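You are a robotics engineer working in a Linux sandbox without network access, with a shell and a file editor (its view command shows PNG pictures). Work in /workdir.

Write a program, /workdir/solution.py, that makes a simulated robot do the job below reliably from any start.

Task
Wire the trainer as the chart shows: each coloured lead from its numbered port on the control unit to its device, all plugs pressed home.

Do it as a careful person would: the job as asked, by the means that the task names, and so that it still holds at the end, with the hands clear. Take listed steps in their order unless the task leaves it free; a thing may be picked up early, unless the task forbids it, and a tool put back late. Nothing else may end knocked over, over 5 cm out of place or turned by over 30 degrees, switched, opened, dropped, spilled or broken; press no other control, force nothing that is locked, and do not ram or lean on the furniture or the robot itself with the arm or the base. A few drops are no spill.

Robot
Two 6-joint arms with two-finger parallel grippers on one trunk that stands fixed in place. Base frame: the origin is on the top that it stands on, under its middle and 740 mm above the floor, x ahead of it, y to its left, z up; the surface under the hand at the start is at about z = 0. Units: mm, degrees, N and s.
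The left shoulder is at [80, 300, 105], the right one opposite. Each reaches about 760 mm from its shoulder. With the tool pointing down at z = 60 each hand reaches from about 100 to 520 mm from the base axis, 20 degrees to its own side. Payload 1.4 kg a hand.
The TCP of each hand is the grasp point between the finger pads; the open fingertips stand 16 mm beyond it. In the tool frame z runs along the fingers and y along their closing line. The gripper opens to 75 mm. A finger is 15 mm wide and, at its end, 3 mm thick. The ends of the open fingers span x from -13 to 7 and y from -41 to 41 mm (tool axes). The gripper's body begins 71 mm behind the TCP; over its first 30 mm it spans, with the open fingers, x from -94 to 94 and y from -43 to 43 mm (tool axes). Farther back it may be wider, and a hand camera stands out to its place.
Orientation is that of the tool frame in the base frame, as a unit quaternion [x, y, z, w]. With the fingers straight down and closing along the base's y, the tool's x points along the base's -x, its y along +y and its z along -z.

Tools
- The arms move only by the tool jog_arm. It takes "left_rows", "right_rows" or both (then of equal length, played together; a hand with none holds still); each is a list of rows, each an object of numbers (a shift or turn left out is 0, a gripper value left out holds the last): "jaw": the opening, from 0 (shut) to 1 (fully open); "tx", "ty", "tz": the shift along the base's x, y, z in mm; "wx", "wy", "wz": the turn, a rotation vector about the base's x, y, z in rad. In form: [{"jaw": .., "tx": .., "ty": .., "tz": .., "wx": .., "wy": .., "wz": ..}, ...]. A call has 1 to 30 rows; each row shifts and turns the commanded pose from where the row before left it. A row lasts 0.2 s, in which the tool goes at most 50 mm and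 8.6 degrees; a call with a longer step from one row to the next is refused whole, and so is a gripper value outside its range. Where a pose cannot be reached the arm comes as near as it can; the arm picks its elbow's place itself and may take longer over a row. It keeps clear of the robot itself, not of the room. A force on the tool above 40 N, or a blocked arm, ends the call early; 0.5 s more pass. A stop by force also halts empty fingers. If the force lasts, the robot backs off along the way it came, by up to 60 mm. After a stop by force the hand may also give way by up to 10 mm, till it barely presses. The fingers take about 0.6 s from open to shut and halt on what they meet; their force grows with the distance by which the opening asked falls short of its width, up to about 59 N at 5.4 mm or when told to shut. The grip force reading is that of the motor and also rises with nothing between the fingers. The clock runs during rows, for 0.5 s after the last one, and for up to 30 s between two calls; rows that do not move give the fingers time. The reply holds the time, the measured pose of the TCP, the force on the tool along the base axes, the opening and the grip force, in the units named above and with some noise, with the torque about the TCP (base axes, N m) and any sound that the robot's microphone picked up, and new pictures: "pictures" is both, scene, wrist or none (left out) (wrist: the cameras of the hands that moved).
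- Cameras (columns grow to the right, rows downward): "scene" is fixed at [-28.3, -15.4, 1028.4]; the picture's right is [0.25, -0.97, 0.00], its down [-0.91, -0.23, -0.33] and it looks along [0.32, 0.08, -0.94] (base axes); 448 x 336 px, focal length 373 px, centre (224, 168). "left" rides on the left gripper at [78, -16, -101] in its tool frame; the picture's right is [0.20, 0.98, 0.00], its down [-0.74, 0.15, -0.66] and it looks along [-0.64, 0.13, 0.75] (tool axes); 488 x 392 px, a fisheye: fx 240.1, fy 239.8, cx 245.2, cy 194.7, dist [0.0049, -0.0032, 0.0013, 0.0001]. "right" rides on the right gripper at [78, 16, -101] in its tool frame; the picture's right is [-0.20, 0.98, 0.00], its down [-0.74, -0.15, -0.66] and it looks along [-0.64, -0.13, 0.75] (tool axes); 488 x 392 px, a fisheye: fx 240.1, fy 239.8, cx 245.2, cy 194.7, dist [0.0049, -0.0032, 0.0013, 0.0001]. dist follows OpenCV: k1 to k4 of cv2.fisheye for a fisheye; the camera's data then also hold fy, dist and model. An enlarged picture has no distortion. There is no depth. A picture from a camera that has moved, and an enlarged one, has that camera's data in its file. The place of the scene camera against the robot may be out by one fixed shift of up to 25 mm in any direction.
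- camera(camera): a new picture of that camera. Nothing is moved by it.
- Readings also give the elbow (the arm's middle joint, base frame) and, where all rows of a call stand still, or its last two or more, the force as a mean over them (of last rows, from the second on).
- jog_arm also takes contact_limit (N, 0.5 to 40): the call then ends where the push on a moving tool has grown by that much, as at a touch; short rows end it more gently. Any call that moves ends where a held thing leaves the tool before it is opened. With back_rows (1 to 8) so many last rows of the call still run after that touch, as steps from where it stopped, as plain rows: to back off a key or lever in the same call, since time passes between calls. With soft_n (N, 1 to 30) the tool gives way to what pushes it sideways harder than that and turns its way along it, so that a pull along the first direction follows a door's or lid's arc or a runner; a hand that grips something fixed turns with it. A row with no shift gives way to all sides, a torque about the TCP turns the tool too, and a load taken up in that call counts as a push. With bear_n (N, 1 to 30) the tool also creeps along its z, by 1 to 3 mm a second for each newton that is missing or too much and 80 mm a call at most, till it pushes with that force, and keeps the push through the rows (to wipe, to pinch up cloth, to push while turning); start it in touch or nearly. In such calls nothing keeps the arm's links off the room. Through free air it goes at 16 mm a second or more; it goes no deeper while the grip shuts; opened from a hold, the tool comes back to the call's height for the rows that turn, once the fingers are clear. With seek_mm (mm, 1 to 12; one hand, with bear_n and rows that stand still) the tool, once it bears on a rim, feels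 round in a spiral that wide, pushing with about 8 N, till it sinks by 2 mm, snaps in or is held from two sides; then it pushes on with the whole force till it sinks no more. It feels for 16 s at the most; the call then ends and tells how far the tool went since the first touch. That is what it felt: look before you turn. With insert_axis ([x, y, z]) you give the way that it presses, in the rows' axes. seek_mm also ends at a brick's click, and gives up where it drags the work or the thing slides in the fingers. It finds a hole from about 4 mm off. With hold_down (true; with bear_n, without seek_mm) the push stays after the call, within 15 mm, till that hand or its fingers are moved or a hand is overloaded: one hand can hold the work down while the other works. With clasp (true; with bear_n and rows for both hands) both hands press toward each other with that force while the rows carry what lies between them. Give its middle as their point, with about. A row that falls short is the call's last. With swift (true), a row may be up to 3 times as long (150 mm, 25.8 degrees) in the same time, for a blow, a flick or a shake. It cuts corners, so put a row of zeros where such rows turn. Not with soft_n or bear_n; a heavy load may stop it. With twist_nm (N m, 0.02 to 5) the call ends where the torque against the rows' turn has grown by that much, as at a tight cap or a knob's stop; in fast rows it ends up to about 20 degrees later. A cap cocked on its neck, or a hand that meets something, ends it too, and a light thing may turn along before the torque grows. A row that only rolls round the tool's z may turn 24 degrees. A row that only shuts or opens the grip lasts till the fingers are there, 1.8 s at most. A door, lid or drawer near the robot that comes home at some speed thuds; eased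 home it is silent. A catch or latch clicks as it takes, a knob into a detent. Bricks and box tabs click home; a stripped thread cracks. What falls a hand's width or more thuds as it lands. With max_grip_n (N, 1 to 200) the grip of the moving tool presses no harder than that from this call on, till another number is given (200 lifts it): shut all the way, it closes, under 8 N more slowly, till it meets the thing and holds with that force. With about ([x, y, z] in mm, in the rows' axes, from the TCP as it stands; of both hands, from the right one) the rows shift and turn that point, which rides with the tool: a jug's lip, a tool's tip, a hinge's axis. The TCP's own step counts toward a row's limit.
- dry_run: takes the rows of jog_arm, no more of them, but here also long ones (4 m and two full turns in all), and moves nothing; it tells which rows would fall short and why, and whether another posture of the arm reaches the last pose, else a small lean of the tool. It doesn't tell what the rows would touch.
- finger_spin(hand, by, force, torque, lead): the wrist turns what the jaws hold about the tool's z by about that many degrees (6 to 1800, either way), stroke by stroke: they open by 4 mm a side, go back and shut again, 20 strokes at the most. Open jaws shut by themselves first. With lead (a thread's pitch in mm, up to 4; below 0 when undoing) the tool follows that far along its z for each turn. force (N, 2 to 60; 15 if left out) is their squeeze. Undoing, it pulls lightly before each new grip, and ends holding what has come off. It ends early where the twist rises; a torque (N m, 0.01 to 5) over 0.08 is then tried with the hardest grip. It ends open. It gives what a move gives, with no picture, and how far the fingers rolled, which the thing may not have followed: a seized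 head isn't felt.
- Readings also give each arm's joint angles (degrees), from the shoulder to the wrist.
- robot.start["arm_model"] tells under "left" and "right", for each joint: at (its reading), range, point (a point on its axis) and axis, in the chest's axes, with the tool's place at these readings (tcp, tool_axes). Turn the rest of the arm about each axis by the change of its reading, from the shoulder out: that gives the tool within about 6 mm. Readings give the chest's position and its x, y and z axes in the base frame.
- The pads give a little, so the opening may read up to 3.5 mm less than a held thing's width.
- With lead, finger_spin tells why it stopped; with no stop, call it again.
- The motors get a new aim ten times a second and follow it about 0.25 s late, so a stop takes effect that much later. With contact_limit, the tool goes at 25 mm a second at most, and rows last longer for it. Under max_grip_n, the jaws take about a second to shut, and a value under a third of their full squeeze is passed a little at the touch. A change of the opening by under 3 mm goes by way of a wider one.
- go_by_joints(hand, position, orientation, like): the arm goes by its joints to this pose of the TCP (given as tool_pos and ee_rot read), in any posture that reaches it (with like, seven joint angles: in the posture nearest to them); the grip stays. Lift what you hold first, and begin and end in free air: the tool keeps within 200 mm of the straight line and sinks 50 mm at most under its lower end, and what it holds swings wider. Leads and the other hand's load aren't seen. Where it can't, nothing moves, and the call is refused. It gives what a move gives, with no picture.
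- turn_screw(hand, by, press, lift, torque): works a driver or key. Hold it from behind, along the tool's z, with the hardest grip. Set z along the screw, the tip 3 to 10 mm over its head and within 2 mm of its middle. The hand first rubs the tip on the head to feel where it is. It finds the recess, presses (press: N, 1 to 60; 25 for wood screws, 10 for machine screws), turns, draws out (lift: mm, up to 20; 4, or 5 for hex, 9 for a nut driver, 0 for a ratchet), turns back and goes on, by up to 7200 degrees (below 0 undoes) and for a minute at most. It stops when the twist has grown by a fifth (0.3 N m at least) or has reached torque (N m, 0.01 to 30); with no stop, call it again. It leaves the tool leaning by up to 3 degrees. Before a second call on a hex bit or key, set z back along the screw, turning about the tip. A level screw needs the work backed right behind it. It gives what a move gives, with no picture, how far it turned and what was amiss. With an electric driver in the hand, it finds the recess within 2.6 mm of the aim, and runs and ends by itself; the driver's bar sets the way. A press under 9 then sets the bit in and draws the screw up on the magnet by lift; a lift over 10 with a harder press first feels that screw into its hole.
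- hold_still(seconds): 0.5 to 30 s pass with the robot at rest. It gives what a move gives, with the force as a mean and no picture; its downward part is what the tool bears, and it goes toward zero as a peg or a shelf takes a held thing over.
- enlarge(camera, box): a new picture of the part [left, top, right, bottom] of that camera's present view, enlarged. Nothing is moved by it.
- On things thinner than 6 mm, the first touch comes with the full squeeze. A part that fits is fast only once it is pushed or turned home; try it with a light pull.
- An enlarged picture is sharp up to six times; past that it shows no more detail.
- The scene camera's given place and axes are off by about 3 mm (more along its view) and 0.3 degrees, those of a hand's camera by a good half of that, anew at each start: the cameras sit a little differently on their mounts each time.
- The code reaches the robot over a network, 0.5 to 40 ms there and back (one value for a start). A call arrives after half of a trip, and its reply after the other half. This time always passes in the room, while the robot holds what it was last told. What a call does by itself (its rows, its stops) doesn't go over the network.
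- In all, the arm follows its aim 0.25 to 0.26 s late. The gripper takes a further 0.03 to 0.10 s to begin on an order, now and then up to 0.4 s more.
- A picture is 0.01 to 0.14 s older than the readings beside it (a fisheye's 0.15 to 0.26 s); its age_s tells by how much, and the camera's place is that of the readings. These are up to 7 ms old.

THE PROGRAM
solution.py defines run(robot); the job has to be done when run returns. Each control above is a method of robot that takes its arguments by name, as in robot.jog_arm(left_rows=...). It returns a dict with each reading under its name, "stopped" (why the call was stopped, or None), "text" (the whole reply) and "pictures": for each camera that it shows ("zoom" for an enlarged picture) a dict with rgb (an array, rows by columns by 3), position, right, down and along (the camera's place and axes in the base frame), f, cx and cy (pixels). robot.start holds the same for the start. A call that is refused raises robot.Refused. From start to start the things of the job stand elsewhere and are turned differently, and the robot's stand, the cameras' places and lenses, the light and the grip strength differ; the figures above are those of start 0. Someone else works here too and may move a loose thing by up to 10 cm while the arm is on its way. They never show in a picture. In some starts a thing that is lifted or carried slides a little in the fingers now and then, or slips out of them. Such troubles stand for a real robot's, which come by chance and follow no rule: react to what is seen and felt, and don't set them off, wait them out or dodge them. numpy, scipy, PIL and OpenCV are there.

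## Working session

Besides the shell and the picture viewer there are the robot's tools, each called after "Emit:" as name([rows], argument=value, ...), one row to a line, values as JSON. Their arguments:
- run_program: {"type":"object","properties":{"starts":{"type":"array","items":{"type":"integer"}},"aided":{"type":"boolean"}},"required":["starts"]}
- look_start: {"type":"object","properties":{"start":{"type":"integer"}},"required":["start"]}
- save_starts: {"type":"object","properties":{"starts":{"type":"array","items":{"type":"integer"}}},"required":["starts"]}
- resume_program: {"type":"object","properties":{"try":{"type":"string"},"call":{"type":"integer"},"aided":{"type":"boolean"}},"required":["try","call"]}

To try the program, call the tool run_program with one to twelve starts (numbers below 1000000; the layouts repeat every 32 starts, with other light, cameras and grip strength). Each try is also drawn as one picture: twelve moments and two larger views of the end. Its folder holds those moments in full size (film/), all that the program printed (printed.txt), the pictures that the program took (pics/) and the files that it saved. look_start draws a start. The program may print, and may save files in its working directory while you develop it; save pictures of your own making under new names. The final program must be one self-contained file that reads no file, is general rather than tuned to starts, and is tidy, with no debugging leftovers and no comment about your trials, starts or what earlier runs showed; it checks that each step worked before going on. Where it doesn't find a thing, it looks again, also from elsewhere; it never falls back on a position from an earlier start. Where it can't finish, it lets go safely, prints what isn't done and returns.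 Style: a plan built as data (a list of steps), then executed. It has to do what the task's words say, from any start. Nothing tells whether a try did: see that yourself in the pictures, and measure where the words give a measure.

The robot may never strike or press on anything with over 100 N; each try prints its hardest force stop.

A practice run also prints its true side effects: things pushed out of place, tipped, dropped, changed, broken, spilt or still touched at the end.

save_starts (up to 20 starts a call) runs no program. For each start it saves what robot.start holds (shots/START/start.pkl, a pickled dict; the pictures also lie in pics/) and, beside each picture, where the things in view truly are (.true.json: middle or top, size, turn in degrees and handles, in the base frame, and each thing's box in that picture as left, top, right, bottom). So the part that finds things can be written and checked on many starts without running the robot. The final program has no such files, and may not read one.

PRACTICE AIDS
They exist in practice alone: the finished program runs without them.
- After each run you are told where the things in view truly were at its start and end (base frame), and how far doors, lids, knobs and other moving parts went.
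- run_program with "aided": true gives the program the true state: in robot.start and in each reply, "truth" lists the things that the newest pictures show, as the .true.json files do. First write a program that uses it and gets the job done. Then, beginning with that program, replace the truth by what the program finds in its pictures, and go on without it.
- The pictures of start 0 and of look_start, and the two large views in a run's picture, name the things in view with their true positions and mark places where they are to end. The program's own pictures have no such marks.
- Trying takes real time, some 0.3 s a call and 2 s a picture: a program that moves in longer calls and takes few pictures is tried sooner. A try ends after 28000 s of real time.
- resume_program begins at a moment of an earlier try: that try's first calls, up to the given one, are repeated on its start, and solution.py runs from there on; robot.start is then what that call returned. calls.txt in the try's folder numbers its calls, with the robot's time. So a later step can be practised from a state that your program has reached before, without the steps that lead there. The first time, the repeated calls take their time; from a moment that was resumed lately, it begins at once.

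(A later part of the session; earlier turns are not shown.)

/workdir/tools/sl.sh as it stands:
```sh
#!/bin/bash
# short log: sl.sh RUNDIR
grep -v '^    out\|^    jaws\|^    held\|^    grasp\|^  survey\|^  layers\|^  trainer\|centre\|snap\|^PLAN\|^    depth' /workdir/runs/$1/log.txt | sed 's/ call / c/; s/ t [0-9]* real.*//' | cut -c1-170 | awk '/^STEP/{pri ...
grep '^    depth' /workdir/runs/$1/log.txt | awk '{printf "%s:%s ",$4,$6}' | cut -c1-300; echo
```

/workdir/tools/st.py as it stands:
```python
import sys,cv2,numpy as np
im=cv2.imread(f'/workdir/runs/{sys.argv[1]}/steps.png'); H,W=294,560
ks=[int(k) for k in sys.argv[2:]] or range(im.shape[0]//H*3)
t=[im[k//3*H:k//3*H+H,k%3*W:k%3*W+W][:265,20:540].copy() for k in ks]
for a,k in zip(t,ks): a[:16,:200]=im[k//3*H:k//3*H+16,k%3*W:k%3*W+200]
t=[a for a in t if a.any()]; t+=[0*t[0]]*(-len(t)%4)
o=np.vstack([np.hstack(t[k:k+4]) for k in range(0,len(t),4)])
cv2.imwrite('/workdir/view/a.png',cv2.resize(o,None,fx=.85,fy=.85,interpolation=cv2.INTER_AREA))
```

Emit:
run_program(starts=[4,9,12,16,18,22,23,24,25,27,30,31])

```text
start 4: the program ran to its end; ended at 1653 s after 1351 calls; force stops 0; side effects: none; picture: runs/038_start4/film.png
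truly, at the start (base frame, mm): red patch lead middle [287.0, 88.0, 3.0]; red plug middle [401.0, 139.0, 8.0], turned -84.0 degrees; red plug middle [409.0, 59.0, 8.0], turned -84.0 degrees; yellow patch lead middle [265.0, -207.0, 4.0]; yellow plug middle [382.0, -248.0, 8.0], turned -128.0 degrees; yellow plug middle [333.0, -311.0, 8.0], turned -128.0 degrees; blue patch lead middle [182.0, 138.0, 4.0]; blue plug middle [302.0, 170.0, 8.0], turned -93.0 degrees; blue plug middle [299.0, 92.0, 8.0], turned -96.0 degrees; green patch lead middle [216.0, -133.0, 4.0]; green plug middle [304.0, -45.0, 8.0], turned -64.0 degrees; green plug middle [339.0, -116.0, 8.0], turned -64.0 degrees; yellow block middle [405.0, -515.0, 13.0], turned -69.0 degrees; red block middle [305.0, -525.0, 13.0], turned -99.0 degrees; wiring chart middle [632.0, -5.0, 188.0], turned -90.0 degrees; upper arm link middle [392.0, -677.0, 162.0], turned to 0.0 degrees (shut 0.0, open 90.0)
truly, at the end (base frame, mm): red patch lead middle [339.0, -36.0, 15.0]; red plug middle [429.0, 65.0, 34.0], turned -92.0 degrees; red plug middle [430.0, -179.0, 34.0], turned -92.0 degrees; yellow patch lead middle [369.0, 125.0, 19.0]; yellow plug middle [430.0, 274.0, 34.0], turned -88.0 degrees; yellow plug middle [430.0, 18.0, 34.0], turned 90.0 degrees; blue patch lead middle [304.0, -169.0, 10.0]; blue plug middle [376.0, -39.0, 8.0], turned -85.0 degrees; blue plug middle [430.0, -285.0, 34.0], turned -90.0 degrees; green patch lead middle [353.0, 60.0, 15.0]; green plug middle [430.0, 170.0, 34.0], turned -90.0 degrees; green plug middle [429.0, -73.0, 34.0], turned -93.0 degrees; red block middle [305.0, -525.0, 13.0], turned -99.0 degrees; forearm link middle [393.0, -678.0, 267.0], turned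 to -0.0 degrees (shut 0.0, open 90.0); yellow block middle [405.0, -515.0, 13.0], turned -69.0 degrees; upper arm link middle [392.0, -677.0, 162.0], turned to 0.0 degrees (shut 0.0, open 90.0)
truly, parts that move: upper arm link turns from 0 (shut) to 90 (open) degrees: 0 at the start, 0 to 0 on the way, 0 at the end; arm turret turns from -30 (shut) to 90 (open) degrees: -0 at the start, -0 to -0 on the way, -0 at the end; forearm link turns from 0 (shut) to 90 (open) degrees: -0 at the start, -0 to -0 on the way, -0 at the end
Trying anew: another lead lies in the way of the yellow plug.
Trying anew: another lead lies in the way of the yellow plug.
Trying anew: another lead lies in the way of the green plug.
Trying anew: another lead lies in the way of the green plug.
Trying anew: another lead lies in the way of the green plug.
Trying anew: another lead lies in the way of the green plug.
Trying anew: another lead lies in the way of the blue plug.
Trying anew: another lead lies in the way of the blue plug.
Trying anew: the right arm was stopped: out of reach.
Trying anew: another lead lies in the way of the blue plug.
Stopped: dev limit
Not done: blue lead in socket 3
steps 32 pics 752

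start 9: the program ran to its end; ended at 1408 s after 1232 calls; force stops 0; side effects: none; picture: runs/038_start9/film.png
truly, at the start (base frame, mm): red patch lead middle [249.0, 110.0, 3.0]; red plug middle [361.0, 165.0, 8.0], turned -82.0 degrees; red plug middle [372.0, 85.0, 8.0], turned -82.0 degrees; yellow patch lead middle [152.0, 4.0, 3.0]; yellow plug middle [276.0, -1.0, 8.0], turned -111.0 degrees; yellow plug middle [247.0, -75.0, 8.0], turned -111.0 degrees; blue patch lead middle [209.0, 376.0, 3.0]; blue plug middle [333.0, 363.0, 8.0], turned -115.0 degrees; blue plug middle [300.0, 290.0, 8.0], turned -115.0 degrees; green patch lead middle [270.0, -44.0, 9.0]; green plug middle [383.0, -1.0, 8.0], turned -87.0 degrees; green plug middle [388.0, -80.0, 8.0], turned -86.0 degrees; yellow block middle [405.0, -415.0, 13.0], turned -69.0 degrees; red block middle [305.0, -425.0, 13.0], turned -99.0 degrees; wiring chart middle [628.0, 129.0, 188.0], turned -91.0 degrees; upper arm link middle [392.0, -577.0, 162.0], turned to 0.0 degrees (shut 0.0, open 90.0)
truly, at the end (base frame, mm): red patch lead middle [330.0, 51.0, 26.0]; red plug middle [430.0, 164.0, 34.0], turned -89.0 degrees; red plug middle [430.0, -80.0, 34.0], turned -90.0 degrees; yellow patch lead middle [335.0, 246.0, 12.0]; yellow plug middle [430.0, 375.0, 34.0], turned -90.0 degrees; yellow plug middle [430.0, 118.0, 34.0], turned -90.0 degrees; blue patch lead middle [331.0, -45.0, 19.0]; blue plug middle [430.0, 72.0, 34.0], turned -90.0 degrees; blue plug middle [429.0, -184.0, 34.0], turned -94.0 degrees; green patch lead middle [331.0, 136.0, 17.0]; green plug middle [430.0, 270.0, 34.0], turned -90.0 degrees; green plug middle [430.0, 26.0, 34.0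], turned -90.0 degrees; forearm link middle [393.0, -578.0, 267.0], turned to -0.0 degrees (shut 0.0, open 90.0); upper arm link middle [392.0, -577.0, 162.0], turned to 0.0 degrees (shut 0.0, open 90.0); red block middle [305.0, -425.0, 13.0], turned -99.0 degrees; arm turret middle [392.0, -577.0, 61.0], turned to -0.0 degrees (shut -30.0, open 90.0)
truly, parts that move: upper arm link turns from 0 (shut) to 90 (open) degrees: 0 at the start, 0 to 0 on the way, 0 at the end; arm turret turns from -30 (shut) to 90 (open) degrees: -0 at the start, -0 to -0 on the way, -0 at the end; forearm link turns from 0 (shut) to 90 (open) degrees: -0 at the start, -0 to -0 on the way, -0 at the end; suction wrist turns from 0 (shut) to 120 (open) degrees: 0 at the start, 0 to 0 on the way, 0 at the end
Trying anew: the fingers shut on 0.0 mm, which is not the lead alone.
Trying anew: the lead is caught and holds the hand back.
Trying anew: another lead lies in the way of the blue plug.
Trying anew: another lead lies in the way of the blue plug.
Trying anew: the lead is caught and holds the hand back.
Trying anew: another lead lies in the way of the yellow plug.
Trying anew: another lead lies in the way of the yellow plug.
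All leads are wired as the chart shows.
steps 24 pics 703

start 12: the program ran to its end; ended at 1700 s after 1494 calls; force stops 2, the hardest at 96 N; side effects: none; picture: runs/038_start12/film.png
truly, at the start (base frame, mm): red patch lead middle [193.0, 0.0, 3.0]; red plug middle [295.0, 70.0, 8.0], turned -74.0 degrees; red plug middle [317.0, -7.0, 8.0], turned -74.0 degrees; yellow patch lead middle [192.0, -211.0, 4.0]; yellow plug middle [317.0, -190.0, 8.0], turned -98.0 degrees; yellow plug middle [300.0, -268.0, 8.0], turned -100.0 degrees; blue patch lead middle [190.0, 273.0, 3.0]; blue plug middle [312.0, 301.0, 8.0], turned -96.0 degrees; blue plug middle [304.0, 222.0, 8.0], turned -96.0 degrees; green patch lead middle [246.0, -161.0, 3.0]; green plug middle [330.0, -70.0, 8.0], turned -61.0 degrees; green plug middle [370.0, -139.0, 8.0], turned -63.0 degrees; yellow block middle [405.0, -515.0, 13.0], turned -69.0 degrees; red block middle [305.0, -525.0, 13.0], turned -99.0 degrees; wiring chart middle [637.0, -40.0, 188.0], turned -90.0 degrees; upper arm link middle [392.0, -677.0, 162.0], turned to 0.0 degrees (shut 0.0, open 90.0)
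truly, at the end (base frame, mm): red patch lead middle [326.0, -56.0, 17.0]; red plug middle [426.0, 63.0, 33.0], turned -88.0 degrees; red plug middle [425.0, -179.0, 33.0], turned -93.0 degrees; yellow patch lead middle [331.0, 146.0, 17.0]; yellow plug middle [430.0, 275.0, 34.0], turned -90.0 degrees; yellow plug middle [430.0, 18.0, 34.0], turned -91.0 degrees; blue patch lead middle [333.0, -154.0, 15.0]; blue plug middle [429.0, -28.0, 35.0], turned -90.0 degrees; blue plug middle [430.0, -285.0, 34.0], turned -90.0 degrees; green patch lead middle [327.0, 42.0, 16.0]; green plug middle [428.0, 169.0, 34.0], turned -87.0 degrees; green plug middle [427.0, -74.0, 33.0], turned -91.0 degrees; red block middle [305.0, -525.0, 13.0], turned -99.0 degrees; forearm link middle [393.0, -678.0, 267.0], turned to -0.0 degrees (shut 0.0, open 90.0); yellow block middle [405.0, -515.0, 13.0], turned -69.0 degrees; upper arm link middle [392.0, -677.0, 162.0], turned to 0.0 degrees (shut 0.0, open 90.0)
truly, parts that move: upper arm link turns from 0 (shut) to 90 (open) degrees: 0 at the start, 0 to 0 on the way, 0 at the end; arm turret turns from -30 (shut) to 90 (open) degrees: -0 at the start, -0 to -0 on the way, -0 at the end; forearm link turns from 0 (shut) to 90 (open) degrees: -0 at the start, -0 to -0 on the way, -0 at the end
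Trying anew: the lead is caught and holds the hand back.
Trying anew: the lead is caught and holds the hand back.
Trying anew: the right arm was stopped: stopped in row 5 (right hand): the force on the tool passed its limit at 96 N (the readings are from after the stop); the commanded pose is now the measured one.
Trying anew: the lead is caught and holds the hand back.
Trying anew: the plug sits too far back in the fingers.
Trying anew: another lead lies in the way of the yellow plug.
Trying anew: another lead lies in the way of the yellow plug.
Trying anew: another lead lies in the way of the yellow plug.
Trying anew: another lead lies in the way of the blue plug.
Trying anew: the hand does not get over the blue plug.
Trying anew: another lead lies in the way of the blue plug.
Trying anew: another lead lies in the way of the blue plug.
Trying anew: the blue plug is not where it was seen.
Trying anew: another lead lies in the way of the blue plug.
Trying anew: another lead lies in the way of the blue plug.
Trying anew: the fingers shut on 1.1 mm, which is not the lead alone.
Stopped: dev limit
Not done: red lead in socket 1, red lead in socket MOTOR, green lead in socket 4
steps 33 pics 826

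start 16: the program ran to its end; ended at 767 s after 687 calls; force stops 0; side effects: none; picture: runs/038_start16/film.png
truly, at the start (base frame, mm): red patch lead middle [285.0, 39.0, 3.0]; red plug middle [368.0, 132.0, 8.0], turned -60.0 degrees; red plug middle [407.0, 62.0, 8.0], turned -60.0 degrees; yellow patch lead middle [164.0, -156.0, 3.0]; yellow plug middle [283.0, -191.0, 8.0], turned -125.0 degrees; yellow plug middle [237.0, -256.0, 8.0], turned -125.0 degrees; blue patch lead middle [156.0, 118.0, 3.0]; blue plug middle [264.0, 181.0, 8.0], turned -78.0 degrees; blue plug middle [280.0, 102.0, 8.0], turned -78.0 degrees; green patch lead middle [269.0, -86.0, 3.0]; green plug middle [385.0, -40.0, 8.0], turned -87.0 degrees; green plug middle [389.0, -120.0, 8.0], turned -87.0 degrees; yellow block middle [405.0, -515.0, 13.0], turned -69.0 degrees; red block middle [305.0, -525.0, 13.0], turned -99.0 degrees; wiring chart middle [624.0, -49.0, 188.0], turned -89.0 degrees; upper arm link middle [392.0, -677.0, 162.0], turned to 0.0 degrees (shut 0.0, open 90.0)
truly, at the end (base frame, mm): red patch lead middle [329.0, -59.0, 14.0]; red plug middle [430.0, 64.0, 34.0], turned -90.0 degrees; red plug middle [430.0, -180.0, 34.0], turned -90.0 degrees; yellow patch lead middle [331.0, 145.0, 15.0]; yellow plug middle [430.0, 275.0, 34.0], turned -89.0 degrees; yellow plug middle [430.0, 18.0, 34.0], turned -90.0 degrees; blue patch lead middle [331.0, -155.0, 16.0]; blue plug middle [430.0, -28.0, 34.0], turned -90.0 degrees; blue plug middle [430.0, -285.0, 34.0], turned -90.0 degrees; green patch lead middle [330.0, 48.0, 13.0]; green plug middle [430.0, 170.0, 34.0], turned -90.0 degrees; green plug middle [430.0, -74.0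, 34.0], turned -90.0 degrees; red block middle [305.0, -525.0, 13.0], turned -99.0 degrees; yellow block middle [405.0, -515.0, 13.0], turned -69.0 degrees; forearm link middle [393.0, -678.0, 267.0], turned to -0.0 degrees (shut 0.0, open 90.0); upper arm link middle [392.0, -677.0, 162.0], turned to 0.0 degrees (shut 0.0, open 90.0)
truly, parts that move: upper arm link turns from 0 (shut) to 90 (open) degrees: 0 at the start, 0 to 0 on the way, 0 at the end; arm turret turns from -30 (shut) to 90 (open) degrees: -0 at the start, -0 to -0 on the way, -0 at the end; forearm link turns from 0 (shut) to 90 (open) degrees: -0 at the start, -0 to -0 on the way, -0 at the end
All leads are wired as the chart shows.
steps 12 pics 366

start 18: the program ran to its end; ended at 1537 s after 1369 calls; force stops 4, the hardest at 40 N; side effects: none; picture: runs/038_start18/film.png
truly, at the start (base frame, mm): red patch lead middle [275.0, -14.0, 3.0]; red plug middle [386.0, 42.0, 8.0], turned -82.0 degrees; red plug middle [398.0, -37.0, 8.0], turned -82.0 degrees; yellow patch lead middle [261.0, -139.0, 3.0]; yellow plug middle [384.0, -120.0, 8.0], turned -101.0 degrees; yellow plug middle [370.0, -199.0, 8.0], turned -100.0 degrees; blue patch lead middle [191.0, 237.0, 3.0]; blue plug middle [309.0, 276.0, 8.0], turned -90.0 degrees; blue plug middle [309.0, 196.0, 8.0], turned -90.0 degrees; green patch lead middle [253.0, -48.0, 4.0]; green plug middle [367.0, -2.0, 8.0], turned -81.0 degrees; green plug middle [375.0, -79.0, 8.0], turned -94.0 degrees; yellow block middle [455.0, -465.0, 13.0], turned -69.0 degrees; red block middle [355.0, -475.0, 13.0], turned -99.0 degrees; upper arm link middle [442.0, -627.0, 162.0], turned to 0.0 degrees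 (shut 0.0, open 90.0); arm turret middle [442.0, -627.0, 61.0], turned to -0.0 degrees (shut -30.0, open 90.0)
truly, at the end (base frame, mm): red patch lead middle [375.0, -6.0, 16.0]; red plug middle [474.0, 114.0, 31.0], turned -86.0 degrees; red plug middle [478.0, -129.0, 35.0], turned -93.0 degrees; yellow patch lead middle [382.0, 198.0, 18.0]; yellow plug middle [480.0, 325.0, 34.0], turned -90.0 degrees; yellow plug middle [479.0, 68.0, 34.0], turned -89.0 degrees; blue patch lead middle [383.0, -116.0, 18.0]; blue plug middle [480.0, 22.0, 34.0], turned -90.0 degrees; blue plug middle [480.0, -235.0, 34.0], turned -90.0 degrees; green patch lead middle [362.0, 29.0, 11.0]; green plug middle [465.0, 123.0, 8.0], turned -92.0 degrees; green plug middle [480.0, -24.0, 34.0], turned -90.0 degrees; red block middle [355.0, -475.0, 13.0], turned -99.0 degrees; forearm link middle [443.0, -628.0, 267.0], turned to -0.0 degrees (shut 0.0, open 90.0); upper arm link middle [442.0, -627.0, 162.0], turned to 0.0 degrees (shut 0.0, open 90.0); suction wrist middle [441.0, -625.0, 338.0], turned to 0.0 degrees (shut 0.0, open 120.0)
truly, parts that move: upper arm link turns from 0 (shut) to 90 (open) degrees: 0 at the start, 0 to 0 on the way, 0 at the end; arm turret turns from -30 (shut) to 90 (open) degrees: -0 at the start, -0 to -0 on the way, -0 at the end; forearm link turns from 0 (shut) to 90 (open) degrees: -0 at the start, -0 to -0 on the way, -0 at the end; suction wrist turns from 0 (shut) to 120 (open) degrees: 0 at the start, 0 to 0 on the way, 0 at the end
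Trying anew: the lead is caught and holds the hand back.
Trying anew: another lead lies in the way of the blue plug.
Trying anew: the fingers shut on 9.2 mm, which is not the lead alone.
Trying anew: the fingers shut on 7.3 mm, which is not the lead alone.
Trying anew: the left arm was stopped: stopped in row 5 (left hand): the force on the tool passed its limit at 40 N (the readings are from after the stop); the commanded pose is now the measured one.
Trying anew: another lead lies in the way of the blue plug.
Trying anew: another lead lies in the way of the blue plug.
Trying anew: another lead lies in the way of the blue plug.
Trying anew: another lead lies in the way of the blue plug.
Trying anew: the lead is caught and holds the hand back.
Trying anew: the lead is caught and holds the hand back.
Trying anew: the plug sits too far back in the fingers.
Trying anew: another lead lies in the way of the green plug.
Trying anew: the hand does not get over the green plug.
Trying anew: another lead lies in the way of the green plug.
Trying anew: the fingers shut on 0.0 mm, which is not the lead alone.
Trying anew: the fingers shut on 19.9 mm, which is not the lead alone.
Stopped: dev limit
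Not done: green lead in socket COLOUR
steps 32 pics 761

start 22: the program ran to its end; ended at 982 s after 911 calls; force stops 0; side effects: none; picture: runs/038_start22/film.png
truly, at the start (base frame, mm): red patch lead middle [216.0, 223.0, 3.0]; red plug middle [340.0, 210.0, 8.0], turned -115.0 degrees; red plug middle [307.0, 137.0, 8.0], turned -115.0 degrees; yellow patch lead middle [168.0, -62.0, 4.0]; yellow plug middle [276.0, 1.0, 8.0], turned -78.0 degrees; yellow plug middle [291.0, -78.0, 8.0], turned -78.0 degrees; blue patch lead middle [280.0, 358.0, 3.0]; blue plug middle [371.0, 442.0, 8.0], turned -66.0 degrees; blue plug middle [404.0, 369.0, 8.0], turned -66.0 degrees; green patch lead middle [297.0, -74.0, 3.0]; green plug middle [415.0, -34.0, 8.0], turned -90.0 degrees; green plug middle [415.0, -114.0, 8.0], turned -90.0 degrees; yellow block middle [405.0, -415.0, 13.0], turned -69.0 degrees; red block middle [305.0, -425.0, 13.0], turned -99.0 degrees; upper arm link middle [392.0, -577.0, 162.0], turned to 0.0 degrees (shut 0.0, open 90.0); arm turret middle [392.0, -577.0, 61.0], turned to -0.0 degrees (shut -30.0, open 90.0)
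truly, at the end (base frame, mm): red patch lead middle [329.0, 44.0, 15.0]; red plug middle [430.0, 164.0, 34.0], turned -90.0 degrees; red plug middle [430.0, -80.0, 34.0], turned -90.0 degrees; yellow patch lead middle [332.0, 245.0, 16.0]; yellow plug middle [430.0, 375.0, 34.0], turned -90.0 degrees; yellow plug middle [430.0, 118.0, 34.0], turned -90.0 degrees; blue patch lead middle [331.0, -55.0, 16.0]; blue plug middle [430.0, 72.0, 34.0], turned -90.0 degrees; blue plug middle [430.0, -185.0, 34.0], turned -90.0 degrees; green patch lead middle [329.0, 149.0, 14.0]; green plug middle [430.0, 270.0, 34.0], turned -90.0 degrees; green plug middle [430.0, 26.0, 34.0], turned -90.0 degrees; forearm link middle [393.0, -578.0, 267.0], turned to -0.0 degrees (shut 0.0, open 90.0); upper arm link middle [392.0, -577.0, 162.0], turned to 0.0 degrees (shut 0.0, open 90.0); red block middle [305.0, -425.0, 13.0], turned -99.0 degrees; arm turret middle [392.0, -577.0, 61.0], turned to -0.0 degrees (shut -30.0, open 90.0)
truly, parts that move: upper arm link turns from 0 (shut) to 90 (open) degrees: 0 at the start, 0 to 0 on the way, 0 at the end; arm turret turns from -30 (shut) to 90 (open) degrees: -0 at the start, -0 to -0 on the way, -0 at the end; forearm link turns from 0 (shut) to 90 (open) degrees: -0 at the start, -0 to -0 on the way, -0 at the end; suction wrist turns from 0 (shut) to 120 (open) degrees: 0 at the start, 0 to 0 on the way, 0 at the end
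All leads are wired as the chart shows.
steps 15 pics 484

start 23: the program ran to its end; ended at 1462 s after 1254 calls; force stops 0; side effects: none; picture: runs/038_start23/film.png
truly, at the start (base frame, mm): red patch lead middle [195.0, -83.0, 3.0]; red plug middle [314.0, -53.0, 8.0], turned -93.0 degrees; red plug middle [311.0, -133.0, 8.0], turned -98.0 degrees; yellow patch lead middle [204.0, -187.0, 3.0]; yellow plug middle [322.0, -227.0, 8.0], turned -128.0 degrees; yellow plug middle [274.0, -290.0, 8.0], turned -127.0 degrees; blue patch lead middle [262.0, 238.0, 3.0]; blue plug middle [385.0, 254.0, 8.0], turned -102.0 degrees; blue plug middle [369.0, 175.0, 8.0], turned -102.0 degrees; green patch lead middle [278.0, -89.0, 9.0]; green plug middle [398.0, -86.0, 8.0], turned -106.0 degrees; green plug middle [377.0, -163.0, 8.0], turned -106.0 degrees; yellow block middle [405.0, -565.0, 13.0], turned -69.0 degrees; red block middle [305.0, -575.0, 13.0], turned -99.0 degrees; wiring chart middle [631.0, -36.0, 188.0], turned -88.0 degrees; upper arm link middle [392.0, -727.0, 162.0], turned to 0.0 degrees (shut 0.0, open 90.0)
truly, at the end (base frame, mm): red patch lead middle [329.0, -110.0, 22.0]; red plug middle [430.0, 14.0, 34.0], turned -90.0 degrees; red plug middle [430.0, -230.0, 34.0], turned -91.0 degrees; yellow patch lead middle [336.0, 82.0, 23.0]; yellow plug middle [430.0, 225.0, 34.0], turned -90.0 degrees; yellow plug middle [430.0, -32.0, 33.0], turned -90.0 degrees; blue patch lead middle [332.0, -206.0, 17.0]; blue plug middle [430.0, -78.0, 34.0], turned -90.0 degrees; blue plug middle [429.0, -334.0, 34.0], turned -93.0 degrees; green patch lead middle [329.0, -9.0, 19.0]; green plug middle [430.0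, 120.0, 34.0], turned -90.0 degrees; green plug middle [429.0, -124.0, 32.0], turned -91.0 degrees; red block middle [305.0, -575.0, 13.0], turned -99.0 degrees; yellow block middle [405.0, -565.0, 13.0], turned -69.0 degrees; forearm link middle [393.0, -728.0, 267.0], turned to -0.0 degrees (shut 0.0, open 90.0); upper arm link middle [392.0, -727.0, 162.0], turned to 0.0 degrees (shut 0.0, open 90.0)
truly, parts that move: upper arm link turns from 0 (shut) to 90 (open) degrees: 0 at the start, 0 to 0 on the way, 0 at the end; forearm link turns from 0 (shut) to 90 (open) degrees: -0 at the start, -0 to -0 on the way, -0 at the end; arm turret turns from -30 (shut) to 90 (open) degrees: -0 at the start, -0 to -0 on the way, -0 at the end; suction wrist turns from 0 (shut) to 120 (open) degrees: 0 at the start, 0 to 0 on the way, 0 at the end
Trying anew: another lead lies in the way of the red plug.
Trying anew: the lead is caught and holds the hand back.
Trying anew: another lead lies in the way of the blue plug.
Trying anew: another lead lies in the way of the blue plug.
Trying anew: another lead lies in the way of the blue plug.
Trying anew: another lead lies in the way of the blue plug.
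Trying anew: another lead lies in the way of the blue plug.
Trying anew: the plug cannot be made out in the fingers.
Trying anew: the lead is caught and holds the hand back.
All leads are wired as the chart shows.
steps 26 pics 710

start 24: the program ran to its end; ended at 1464 s after 1280 calls; force stops 0; side effects: none; picture: runs/038_start24/film.png
truly, at the start (base frame, mm): red patch lead middle [214.0, 133.0, 4.0]; red plug middle [336.0, 130.0, 8.0], turned -112.0 degrees; red plug middle [312.0, 54.0, 8.0], turned -110.0 degrees; yellow patch lead middle [268.0, -176.0, 3.0]; yellow plug middle [392.0, -177.0, 8.0], turned -109.0 degrees; yellow plug middle [366.0, -252.0, 8.0], turned -109.0 degrees; blue patch lead middle [264.0, 213.0, 4.0]; blue plug middle [348.0, 304.0, 8.0], turned -61.0 degrees; blue plug middle [387.0, 234.0, 8.0], turned -62.0 degrees; green patch lead middle [296.0, 105.0, 10.0]; green plug middle [411.0, 69.0, 8.0], turned -125.0 degrees; green plug middle [365.0, 3.0, 8.0], turned -125.0 degrees; yellow block middle [405.0, -515.0, 13.0], turned -69.0 degrees; red block middle [305.0, -525.0, 13.0], turned -99.0 degrees; wiring chart middle [634.0, -16.0, 188.0], turned -88.0 degrees; upper arm link middle [392.0, -677.0, 162.0], turned to 0.0 degrees (shut 0.0, open 90.0)
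truly, at the end (base frame, mm): red patch lead middle [329.0, -62.0, 18.0]; red plug middle [430.0, -180.0, 34.0], turned 90.0 degrees; red plug middle [430.0, 64.0, 34.0], turned 90.0 degrees; yellow patch lead middle [331.0, 146.0, 18.0]; yellow plug middle [430.0, 275.0, 34.0], turned -90.0 degrees; yellow plug middle [430.0, 18.0, 34.0], turned -91.0 degrees; blue patch lead middle [332.0, -154.0, 16.0]; blue plug middle [430.0, -28.0, 34.0], turned -90.0 degrees; blue plug middle [430.0, -285.0, 34.0], turned -90.0 degrees; green patch lead middle [328.0, 52.0, 18.0]; green plug middle [430.0, 170.0, 34.0], turned -90.0 degrees; green plug middle [429.0, -74.0, 33.0], turned -90.0 degrees; red block middle [305.0, -525.0, 13.0], turned -99.0 degrees; yellow block middle [405.0, -515.0, 13.0], turned -69.0 degrees; forearm link middle [393.0, -678.0, 267.0], turned to -0.0 degrees (shut 0.0, open 90.0); upper arm link middle [392.0, -677.0, 162.0], turned to 0.0 degrees (shut 0.0, open 90.0)
truly, parts that move: upper arm link turns from 0 (shut) to 90 (open) degrees: 0 at the start, 0 to 0 on the way, 0 at the end; arm turret turns from -30 (shut) to 90 (open) degrees: -0 at the start, -0 to -0 on the way, -0 at the end; forearm link turns from 0 (shut) to 90 (open) degrees: -0 at the start, -0 to -0 on the way, -0 at the end; suction wrist turns from 0 (shut) to 120 (open) degrees: 0 at the start, 0 to 0 on the way, 0 at the end
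Trying anew: another lead lies in the way of the red plug.
Trying anew: another lead lies in the way of the red plug.
Trying anew: another lead lies in the way of the yellow plug.
Trying anew: another lead lies in the way of the yellow plug.
Trying anew: the plug cannot be made out in the fingers.
All leads are wired as the chart shows.
steps 25 pics 710

start 25: the program ran to its end; ended at 852 s after 779 calls; force stops 0; side effects: none; picture: runs/038_start25/film.png
truly, at the start (base frame, mm): red patch lead middle [260.0, 87.0, 5.0]; red plug middle [333.0, 187.0, 8.0], turned -55.0 degrees; red plug middle [380.0, 122.0, 8.0], turned -56.0 degrees; yellow patch lead middle [190.0, -190.0, 3.0]; yellow plug middle [314.0, -177.0, 8.0], turned -103.0 degrees; yellow plug middle [296.0, -255.0, 8.0], turned -103.0 degrees; blue patch lead middle [189.0, 296.0, 3.0]; blue plug middle [300.0, 354.0, 8.0], turned -81.0 degrees; blue plug middle [312.0, 275.0, 8.0], turned -81.0 degrees; green patch lead middle [264.0, 38.0, 3.0]; green plug middle [395.0, 31.0, 8.0], turned -110.0 degrees; green plug middle [352.0, -39.0, 8.0], turned -105.0 degrees; yellow block middle [405.0, -465.0, 13.0], turned -69.0 degrees; red block middle [305.0, -475.0, 13.0], turned -99.0 degrees; wiring chart middle [632.0, 50.0, 188.0], turned -89.0 degrees; upper arm link middle [392.0, -627.0, 162.0], turned to 0.0 degrees (shut 0.0, open 90.0)
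truly, at the end (base frame, mm): red patch lead middle [329.0, -7.0, 15.0]; red plug middle [430.0, 114.0, 34.0], turned -90.0 degrees; red plug middle [430.0, -130.0, 34.0], turned -90.0 degrees; yellow patch lead middle [332.0, 195.0, 15.0]; yellow plug middle [430.0, 325.0, 34.0], turned -89.0 degrees; yellow plug middle [430.0, 68.0, 34.0], turned -90.0 degrees; blue patch lead middle [331.0, -105.0, 16.0]; blue plug middle [430.0, 22.0, 34.0], turned -90.0 degrees; blue plug middle [430.0, -235.0, 34.0], turned -90.0 degrees; green patch lead middle [330.0, 100.0, 14.0]; green plug middle [430.0, 220.0, 34.0], turned -90.0 degrees; green plug middle [430.0, -24.0, 34.0], turned -90.0 degrees; red block middle [305.0, -475.0, 13.0], turned -99.0 degrees; upper arm link middle [392.0, -627.0, 162.0], turned to 0.0 degrees (shut 0.0, open 90.0); yellow block middle [405.0, -465.0, 13.0], turned -69.0 degrees; arm turret middle [392.0, -627.0, 61.0], turned to -0.0 degrees (shut -30.0, open 90.0)
truly, parts that move: upper arm link turns from 0 (shut) to 90 (open) degrees: 0 at the start, 0 to 0 on the way, 0 at the end; arm turret turns from -30 (shut) to 90 (open) degrees: -0 at the start, -0 to -0 on the way, -0 at the end; forearm link turns from 0 (shut) to 90 (open) degrees: -0 at the start, -0 to -0 on the way, -0 at the end; suction wrist turns from 0 (shut) to 120 (open) degrees: 0 at the start, 0 to 0 on the way, 0 at the end
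Trying anew: another lead lies in the way of the blue plug.
Trying anew: another lead lies in the way of the blue plug.
Trying anew: another lead lies in the way of the blue plug.
Trying anew: the fingers shut on 3.5 mm, which is not the lead alone.
Trying anew: another lead lies in the way of the blue plug.
All leads are wired as the chart shows.
steps 16 pics 432

start 27: the program ran to its end; ended at 1542 s after 1336 calls; force stops 0; side effects: none; picture: runs/038_start27/film.png
truly, at the start (base frame, mm): red patch lead middle [198.0, 74.0, 3.0]; red plug middle [318.0, 106.0, 8.0], turned -94.0 degrees; red plug middle [313.0, 26.0, 8.0], turned -94.0 degrees; yellow patch lead middle [177.0, -269.0, 3.0]; yellow plug middle [253.0, -170.0, 8.0], turned -56.0 degrees; yellow plug middle [297.0, -236.0, 8.0], turned -56.0 degrees; blue patch lead middle [226.0, 239.0, 3.0]; blue plug middle [345.0, 275.0, 8.0], turned -92.0 degrees; blue plug middle [343.0, 195.0, 8.0], turned -92.0 degrees; green patch lead middle [283.0, 38.0, 4.0]; green plug middle [402.0, 78.0, 8.0], turned -90.0 degrees; green plug middle [401.0, -2.0, 8.0], turned -90.0 degrees; yellow block middle [405.0, -515.0, 13.0], turned -69.0 degrees; red block middle [305.0, -525.0, 13.0], turned -99.0 degrees; wiring chart middle [632.0, -5.0, 188.0], turned -90.0 degrees; upper arm link middle [392.0, -677.0, 162.0], turned to 0.0 degrees (shut 0.0, open 90.0)
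truly, at the end (base frame, mm): red patch lead middle [329.0, -55.0, 14.0]; red plug middle [430.0, 64.0, 34.0], turned -90.0 degrees; red plug middle [430.0, -180.0, 34.0], turned -90.0 degrees; yellow patch lead middle [332.0, 145.0, 15.0]; yellow plug middle [430.0, 275.0, 34.0], turned -90.0 degrees; yellow plug middle [430.0, 18.0, 34.0], turned -90.0 degrees; blue patch lead middle [330.0, -161.0, 18.0]; blue plug middle [429.0, -29.0, 34.0], turned -86.0 degrees; blue plug middle [430.0, -285.0, 34.0], turned -90.0 degrees; green patch lead middle [330.0, 46.0, 14.0]; green plug middle [430.0, 170.0, 34.0], turned -90.0 degrees; green plug middle [430.0, -74.0, 34.0], turned -91.0 degrees; red block middle [305.0, -525.0, 13.0], turned -99.0 degrees; forearm link middle [393.0, -678.0, 267.0], turned to -0.0 degrees (shut 0.0, open 90.0); yellow block middle [405.0, -515.0, 13.0], turned -69.0 degrees; upper arm link middle [392.0, -677.0, 162.0], turned to 0.0 degrees (shut 0.0, open 90.0)
truly, parts that move: upper arm link turns from 0 (shut) to 90 (open) degrees: 0 at the start, 0 to 0 on the way, 0 at the end; arm turret turns from -30 (shut) to 90 (open) degrees: -0 at the start, -0 to -0 on the way, -0 at the end; forearm link turns from 0 (shut) to 90 (open) degrees: -0 at the start, -0 to -0 on the way, -0 at the end; suction wrist turns from 0 (shut) to 120 (open) degrees: 0 at the start, 0 to 0 on the way, 0 at the end
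Trying anew: the hand does not get over the green plug.
Trying anew: the pin does not find socket COLOUR.
Trying anew: another lead lies in the way of the yellow plug.
Trying anew: another lead lies in the way of the yellow plug.
Trying anew: another lead lies in the way of the yellow plug.
Trying anew: another lead lies in the way of the yellow plug.
Trying anew: another lead lies in the way of the yellow plug.
All leads are wired as the chart shows.
steps 26 pics 734

start 30: the program ran to its end; ended at 1367 s after 1205 calls; force stops 0; side effects: none; picture: runs/038_start30/film.png
truly, at the start (base frame, mm): red patch lead middle [202.0, 103.0, 3.0]; red plug middle [325.0, 84.0, 8.0], turned -117.0 degrees; red plug middle [288.0, 11.0, 8.0], turned -113.0 degrees; yellow patch lead middle [201.0, -283.0, 3.0]; yellow plug middle [309.0, -221.0, 8.0], turned -79.0 degrees; yellow plug middle [324.0, -299.0, 8.0], turned -79.0 degrees; blue patch lead middle [253.0, 239.0, 3.0]; blue plug middle [378.0, 235.0, 8.0], turned -110.0 degrees; blue plug middle [350.0, 160.0, 8.0], turned -110.0 degrees; green patch lead middle [245.0, 8.0, 4.0]; green plug middle [366.0, -12.0, 8.0], turned -120.0 degrees; green plug middle [331.0, -84.0, 8.0], turned -119.0 degrees; yellow block middle [405.0, -515.0, 13.0], turned -69.0 degrees; red block middle [305.0, -525.0, 13.0], turned -99.0 degrees; wiring chart middle [629.0, -15.0, 188.0], turned -90.0 degrees; upper arm link middle [392.0, -677.0, 162.0], turned to 0.0 degrees (shut 0.0, open 90.0)
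truly, at the end (base frame, mm): red patch lead middle [329.0, -56.0, 15.0]; red plug middle [430.0, 64.0, 34.0], turned -90.0 degrees; red plug middle [430.0, -180.0, 34.0], turned -90.0 degrees; yellow patch lead middle [332.0, 149.0, 18.0]; yellow plug middle [430.0, 275.0, 34.0], turned -90.0 degrees; yellow plug middle [430.0, 18.0, 34.0], turned -90.0 degrees; blue patch lead middle [344.0, -148.0, 21.0]; blue plug middle [430.0, -28.0, 34.0], turned -90.0 degrees; blue plug middle [430.0, -285.0, 34.0], turned -16.0 degrees; green patch lead middle [329.0, 47.0, 15.0]; green plug middle [430.0, 170.0, 34.0], turned -90.0 degrees; green plug middle [430.0, -74.0, 34.0], turned -90.0 degrees; red block middle [305.0, -525.0, 13.0], turned -99.0 degrees; forearm link middle [393.0, -678.0, 267.0], turned to -0.0 degrees (shut 0.0, open 90.0); yellow block middle [405.0, -515.0, 13.0], turned -69.0 degrees; upper arm link middle [392.0, -677.0, 162.0], turned to 0.0 degrees (shut 0.0, open 90.0)
truly, parts that move: upper arm link turns from 0 (shut) to 90 (open) degrees: 0 at the start, 0 to 0 on the way, 0 at the end; arm turret turns from -30 (shut) to 90 (open) degrees: -0 at the start, -0 to -0 on the way, -0 at the end; forearm link turns from 0 (shut) to 90 (open) degrees: -0 at the start, -0 to -0 on the way, -0 at the end; suction wrist turns from 0 (shut) to 120 (open) degrees: 0 at the start, 0 to 0 on the way, 0 at the end
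Trying anew: another lead lies in the way of the red plug.
Trying anew: another lead lies in the way of the yellow plug.
Trying anew: another lead lies in the way of the yellow plug.
Trying anew: the lead is caught and holds the hand back.
Trying anew: another lead lies in the way of the blue plug.
All leads are wired as the chart shows.
steps 25 pics 653

start 31: the program ran to its end; ended at 1306 s after 1063 calls; force stops 0; side effects: none; picture: runs/038_start31/film.png
truly, at the start (base frame, mm): red patch lead middle [341.0, 134.0, 3.0]; red plug middle [440.0, 209.0, 8.0], turned -71.0 degrees; red plug middle [466.0, 133.0, 8.0], turned -71.0 degrees; yellow patch lead middle [302.0, -251.0, 3.0]; yellow plug middle [368.0, -145.0, 8.0], turned -51.0 degrees; yellow plug middle [419.0, -207.0, 8.0], turned -51.0 degrees; blue patch lead middle [242.0, 220.0, 3.0]; blue plug middle [366.0, 226.0, 8.0], turned -106.0 degrees; blue plug middle [344.0, 149.0, 8.0], turned -106.0 degrees; green patch lead middle [305.0, 34.0, 3.0]; green plug middle [429.0, 43.0, 8.0], turned -105.0 degrees; green plug middle [409.0, -34.0, 8.0], turned -105.0 degrees; yellow block middle [455.0, -465.0, 13.0], turned -69.0 degrees; red block middle [355.0, -475.0, 13.0], turned -99.0 degrees; upper arm link middle [442.0, -627.0, 162.0], turned to 0.0 degrees (shut 0.0, open 90.0); arm turret middle [442.0, -627.0, 61.0], turned to -0.0 degrees (shut -30.0, open 90.0)
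truly, at the end (base frame, mm): red patch lead middle [388.0, -16.0, 26.0]; red plug middle [480.0, 114.0, 34.0], turned 156.0 degrees; red plug middle [480.0, -130.0, 34.0], turned -132.0 degrees; yellow patch lead middle [381.0, 198.0, 16.0]; yellow plug middle [480.0, 325.0, 34.0], turned -90.0 degrees; yellow plug middle [480.0, 68.0, 34.0], turned -90.0 degrees; blue patch lead middle [382.0, -100.0, 19.0]; blue plug middle [480.0, 22.0, 34.0], turned -90.0 degrees; blue plug middle [480.0, -235.0, 34.0], turned -90.0 degrees; green patch lead middle [378.0, 95.0, 16.0]; green plug middle [480.0, 220.0, 34.0], turned -89.0 degrees; green plug middle [480.0, -24.0, 34.0], turned -90.0 degrees; red block middle [355.0, -475.0, 13.0], turned -99.0 degrees; upper arm link middle [442.0, -627.0, 162.0], turned to 0.0 degrees (shut 0.0, open 90.0); yellow block middle [455.0, -465.0, 13.0], turned -69.0 degrees; arm turret middle [442.0, -627.0, 61.0], turned to -0.0 degrees (shut -30.0, open 90.0)
truly, parts that move: upper arm link turns from 0 (shut) to 90 (open) degrees: 0 at the start, 0 to 0 on the way, 0 at the end; arm turret turns from -30 (shut) to 90 (open) degrees: -0 at the start, -0 to -0 on the way, -0 at the end; forearm link turns from 0 (shut) to 90 (open) degrees: -0 at the start, -0 to -0 on the way, -0 at the end; suction wrist turns from 0 (shut) to 120 (open) degrees: 0 at the start, 0 to 0 on the way, 0 at the end
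Trying anew: another lead lies in the way of the blue plug.
Trying anew: another lead lies in the way of the blue plug.
Trying anew: another lead lies in the way of the blue plug.
Trying anew: another lead lies in the way of the yellow plug.
Trying anew: another lead lies in the way of the yellow plug.
Trying anew: another lead lies in the way of the yellow plug.
Trying anew: another lead lies in the way of the yellow plug.
Trying anew: another lead lies in the way of the yellow plug.
Trying anew: another lead lies in the way of the yellow plug.
All leads are wired as the chart shows.
steps 24 pics 608
```

```bash
cd /workdir && cp -r src src_038; ls runs | tail -12; bash tools/sl.sh 038_start12; python3 tools/st.py 038_start12 0 1 2 3 4 5 6 7 8 9 10 11 12 13 14 15 16 17 18 19
```

```text
038_start12
038_start16
038_start18
038_start22
038_start23
038_start24
038_start25
038_start27
038_start30
038_start31
038_start4
038_start9
1 R:yr(-105,-300,0) c41 p31 | 2 R:rMO c83 p51 | 3 R:r1 c150 p87 | 4 L:br(-175,0,0) c222 p126 | 5 L:gCO c270 p149
  TROUBLE 296 the lead is caught and holds the hand back
 | 6 L:gCO c312 p168
  TROUBLE 337 the lead is caught and holds the hand back
 | 7 R:gl(-70,-30,0) c353 p187
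   STOP 368 stopped in row 5 (right hand): the force on the tool passed its limit at 96 N (the readings are from after the stop); the commanded pose is now the me
  TROUBLE 375 the right arm was stopped: stopped in row 5 (right hand): the force on the tool passed its limit at 96 N (the readings are from after the stop); the command
 | 8 L:gCO c392 p207
  TROUBLE 417 the lead is caught and holds the hand back
 | 9 R:gl(-70,-30,0) c433 p226 | 10 L:gCO c479 p250 | 11 R:g4 c538 p280
  TROUBLE 573 the plug sits too far back in the fingers
 | 12 L:g4 c589 p306 | 13 R:yl(-70,150,0) c644 p336 | 14 L:yr(-105,60,0) c694 p360
    IN THE WAY 699
  TROUBLE 699 another lead lies in the way of the yellow plug
 | 15 L:y2 c714 p374
    IN THE WAY 719
  TROUBLE 719 another lead lies in the way of the yellow plug
 | 16 R:yr(-70,-30,-100)(-42, 35, pc734
    IN THE WAY 743
  TROUBLE 743 another lead lies in the way of the yellow plug
 | 17 L:y2 c758 p405
    IN THE WAY 763
 | 18 L:yBE c840 p449 | 19 L:bl(-105,180,0) c895 p478 | 20 R:bVA c937 p499
    IN THE WAY 943
  TROUBLE 943 another lead lies in the way of the blue plug
 | 21 L:br(-70,0,0)(-42, 35, pc958 | 22 L:br(-140,-90,100)(0, 35, pc1000
  TROUBLE 1005 the hand does not get over the blue plug
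 | 23 R:br(-105,-90,0) c1031 p557
    IN THE WAY 1037
  TROUBLE 1037 another lead lies in the way of the blue plug
 | 24 L:br(-105,-90,0)(-42, 35, pc1062
    IN THE WAY 1068
  TROUBLE 1068 another lead lies in the way of the blue plug
 | 25 R:br(-105,-90,0) c1084 p596
  TROUBLE 1090 the blue plug is not where it was seen
 | 26 L:bl(-140,300,0) c1106 p612 | 27 L:bl(-105,180,0) c1152 p634 | 28 L:br(-105,-90,0) c1196 p656
    IN THE WAY 1202
  TROUBLE 1202 another lead lies in the way of the blue plug
 | 29 R:br(-105,-90,0)(-42, 35, pc1217
    IN THE WAY 1223
  TROUBLE 1223 another lead lies in the way of the blue plug
 | 30 R:br(-105,-90,0) c1238 p686
    IN THE WAY 1244
   STOP 1249 stopped in row 2 (right hand): the force on the tool passed its limit at 40 N (the readings are from after the stop); the commanded pose is now the me
  TROUBLE 1253 the fingers shut on 1.1 mm, which is not the lead alone
 | 31 R:br(-105,-90,0) c1270 p703 | 32 L:b3 c1316 p727 | 33 R:bVA c1403 p775
END calls 1494 t 1699.5 pics 826 real 2865
BEAM:10.2 COLOUR:9.1 1:6.6 2:10.0 3:10.0 4:7.6 MOTOR:5.1 VALVE:9.9 1:6.0 4:7.5 MOTOR:4.8 
```

View /workdir/view/a.png

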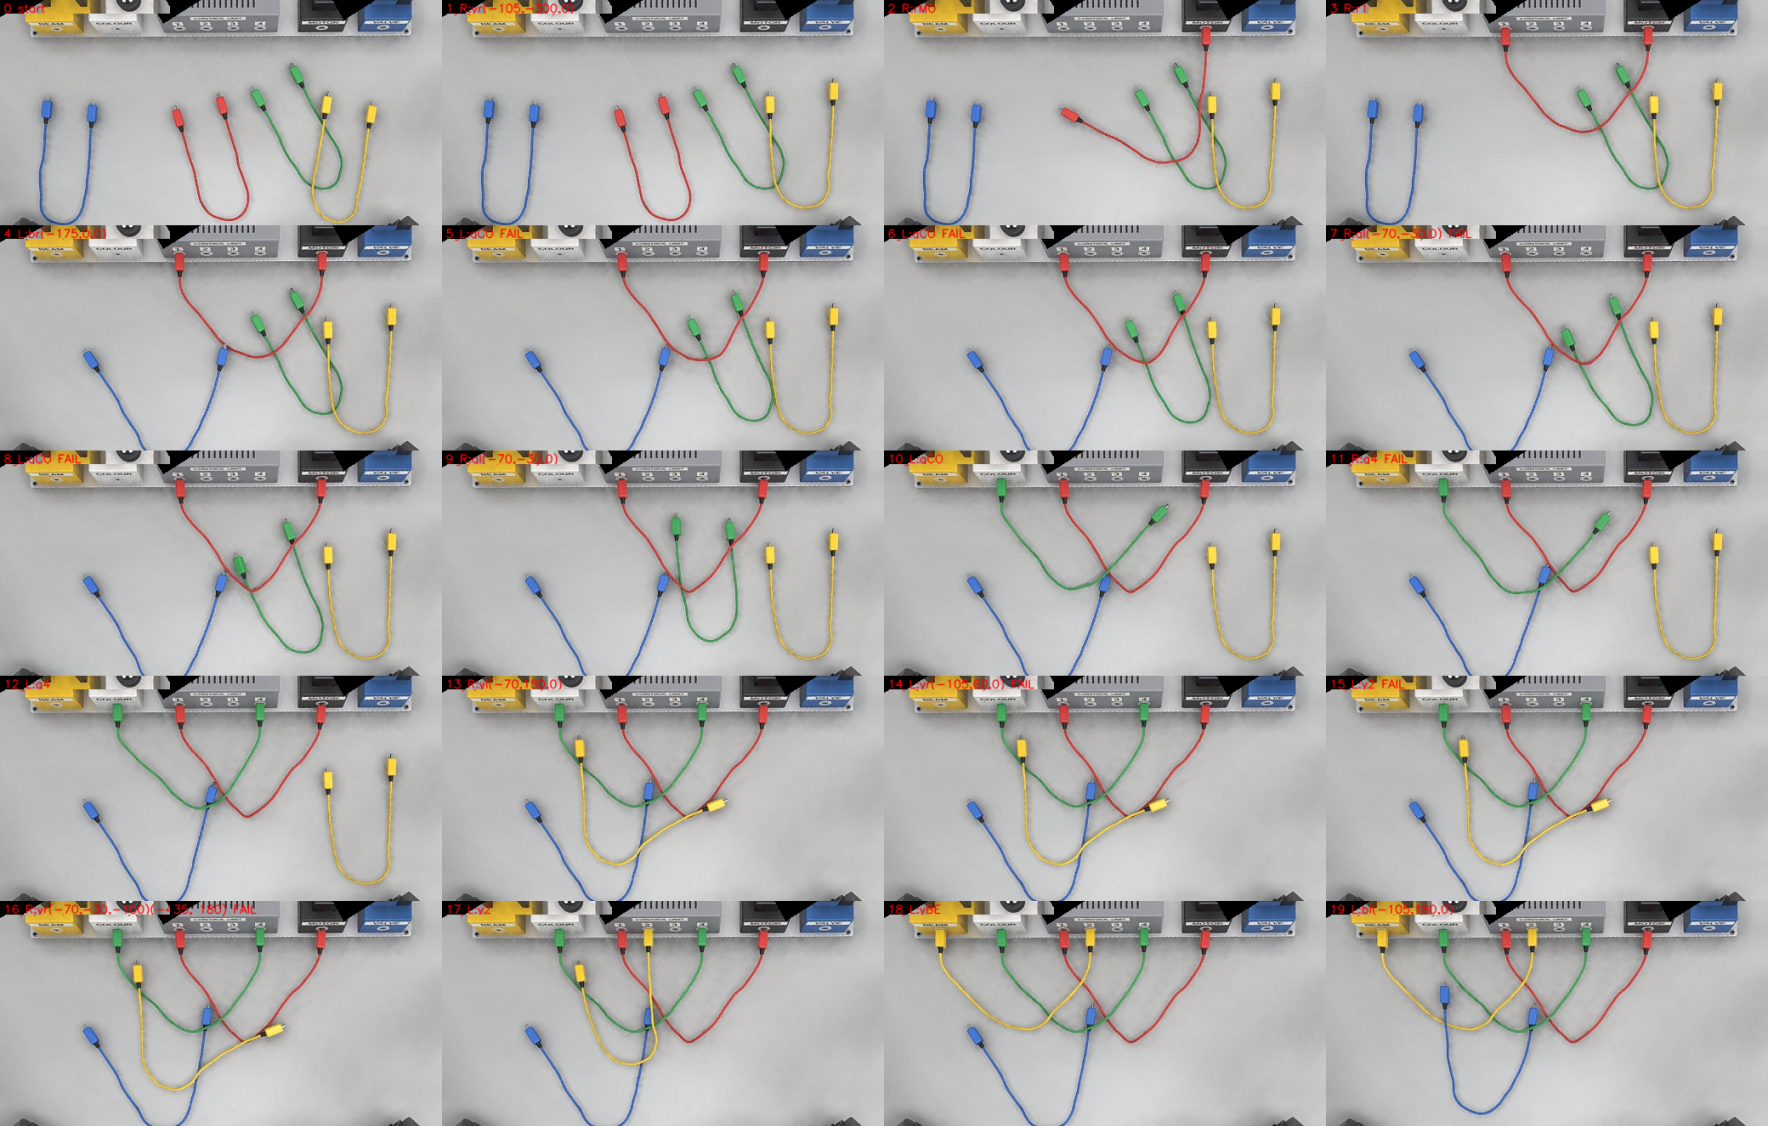

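```bash
cd /workdir
cat > tools/st.py <<'E'
import sys,cv2,numpy as np
im=cv2.imread(f'/workdir/runs/{sys.argv[1]}/steps.png'); H,W=294,560
out=sys.argv.pop() if sys.argv[-1].isalpha() else 'a'
ks=[int(k) for k in sys.argv[2:]] or range(im.shape[0]//H*3)
t=[im[k//3*H:k//3*H+H,k%3*W:k%3*W+W][:255,30:530].copy() for k in ks]
for a,k in zip(t,ks): a[:17,:230]=np.where((im[k//3*H:k//3*H+17,k%3*W:k%3*W+230]@[1,1,-1]<-60)[...,None],0,255)
t=[a for a in t if a[20:].any()]; t+=[0*t[0]]*(-len(t)%5)
o=np.vstack([np.hstack(t[k:k+5]) for k in range(0,len(t),5)])
cv2.imwrite(f'/workdir/view/{out}.png',cv2.resize(o,None,fx=.68,fy=.68,interpolation=cv2.INTER_AREA))
E
python3 tools/st.py 038_start4 a; python3 tools/st.py 038_start18 b; python3 tools/st.py 038_start9 c; python3 tools/st.py 038_start23 d
```

```text
(no output)
```

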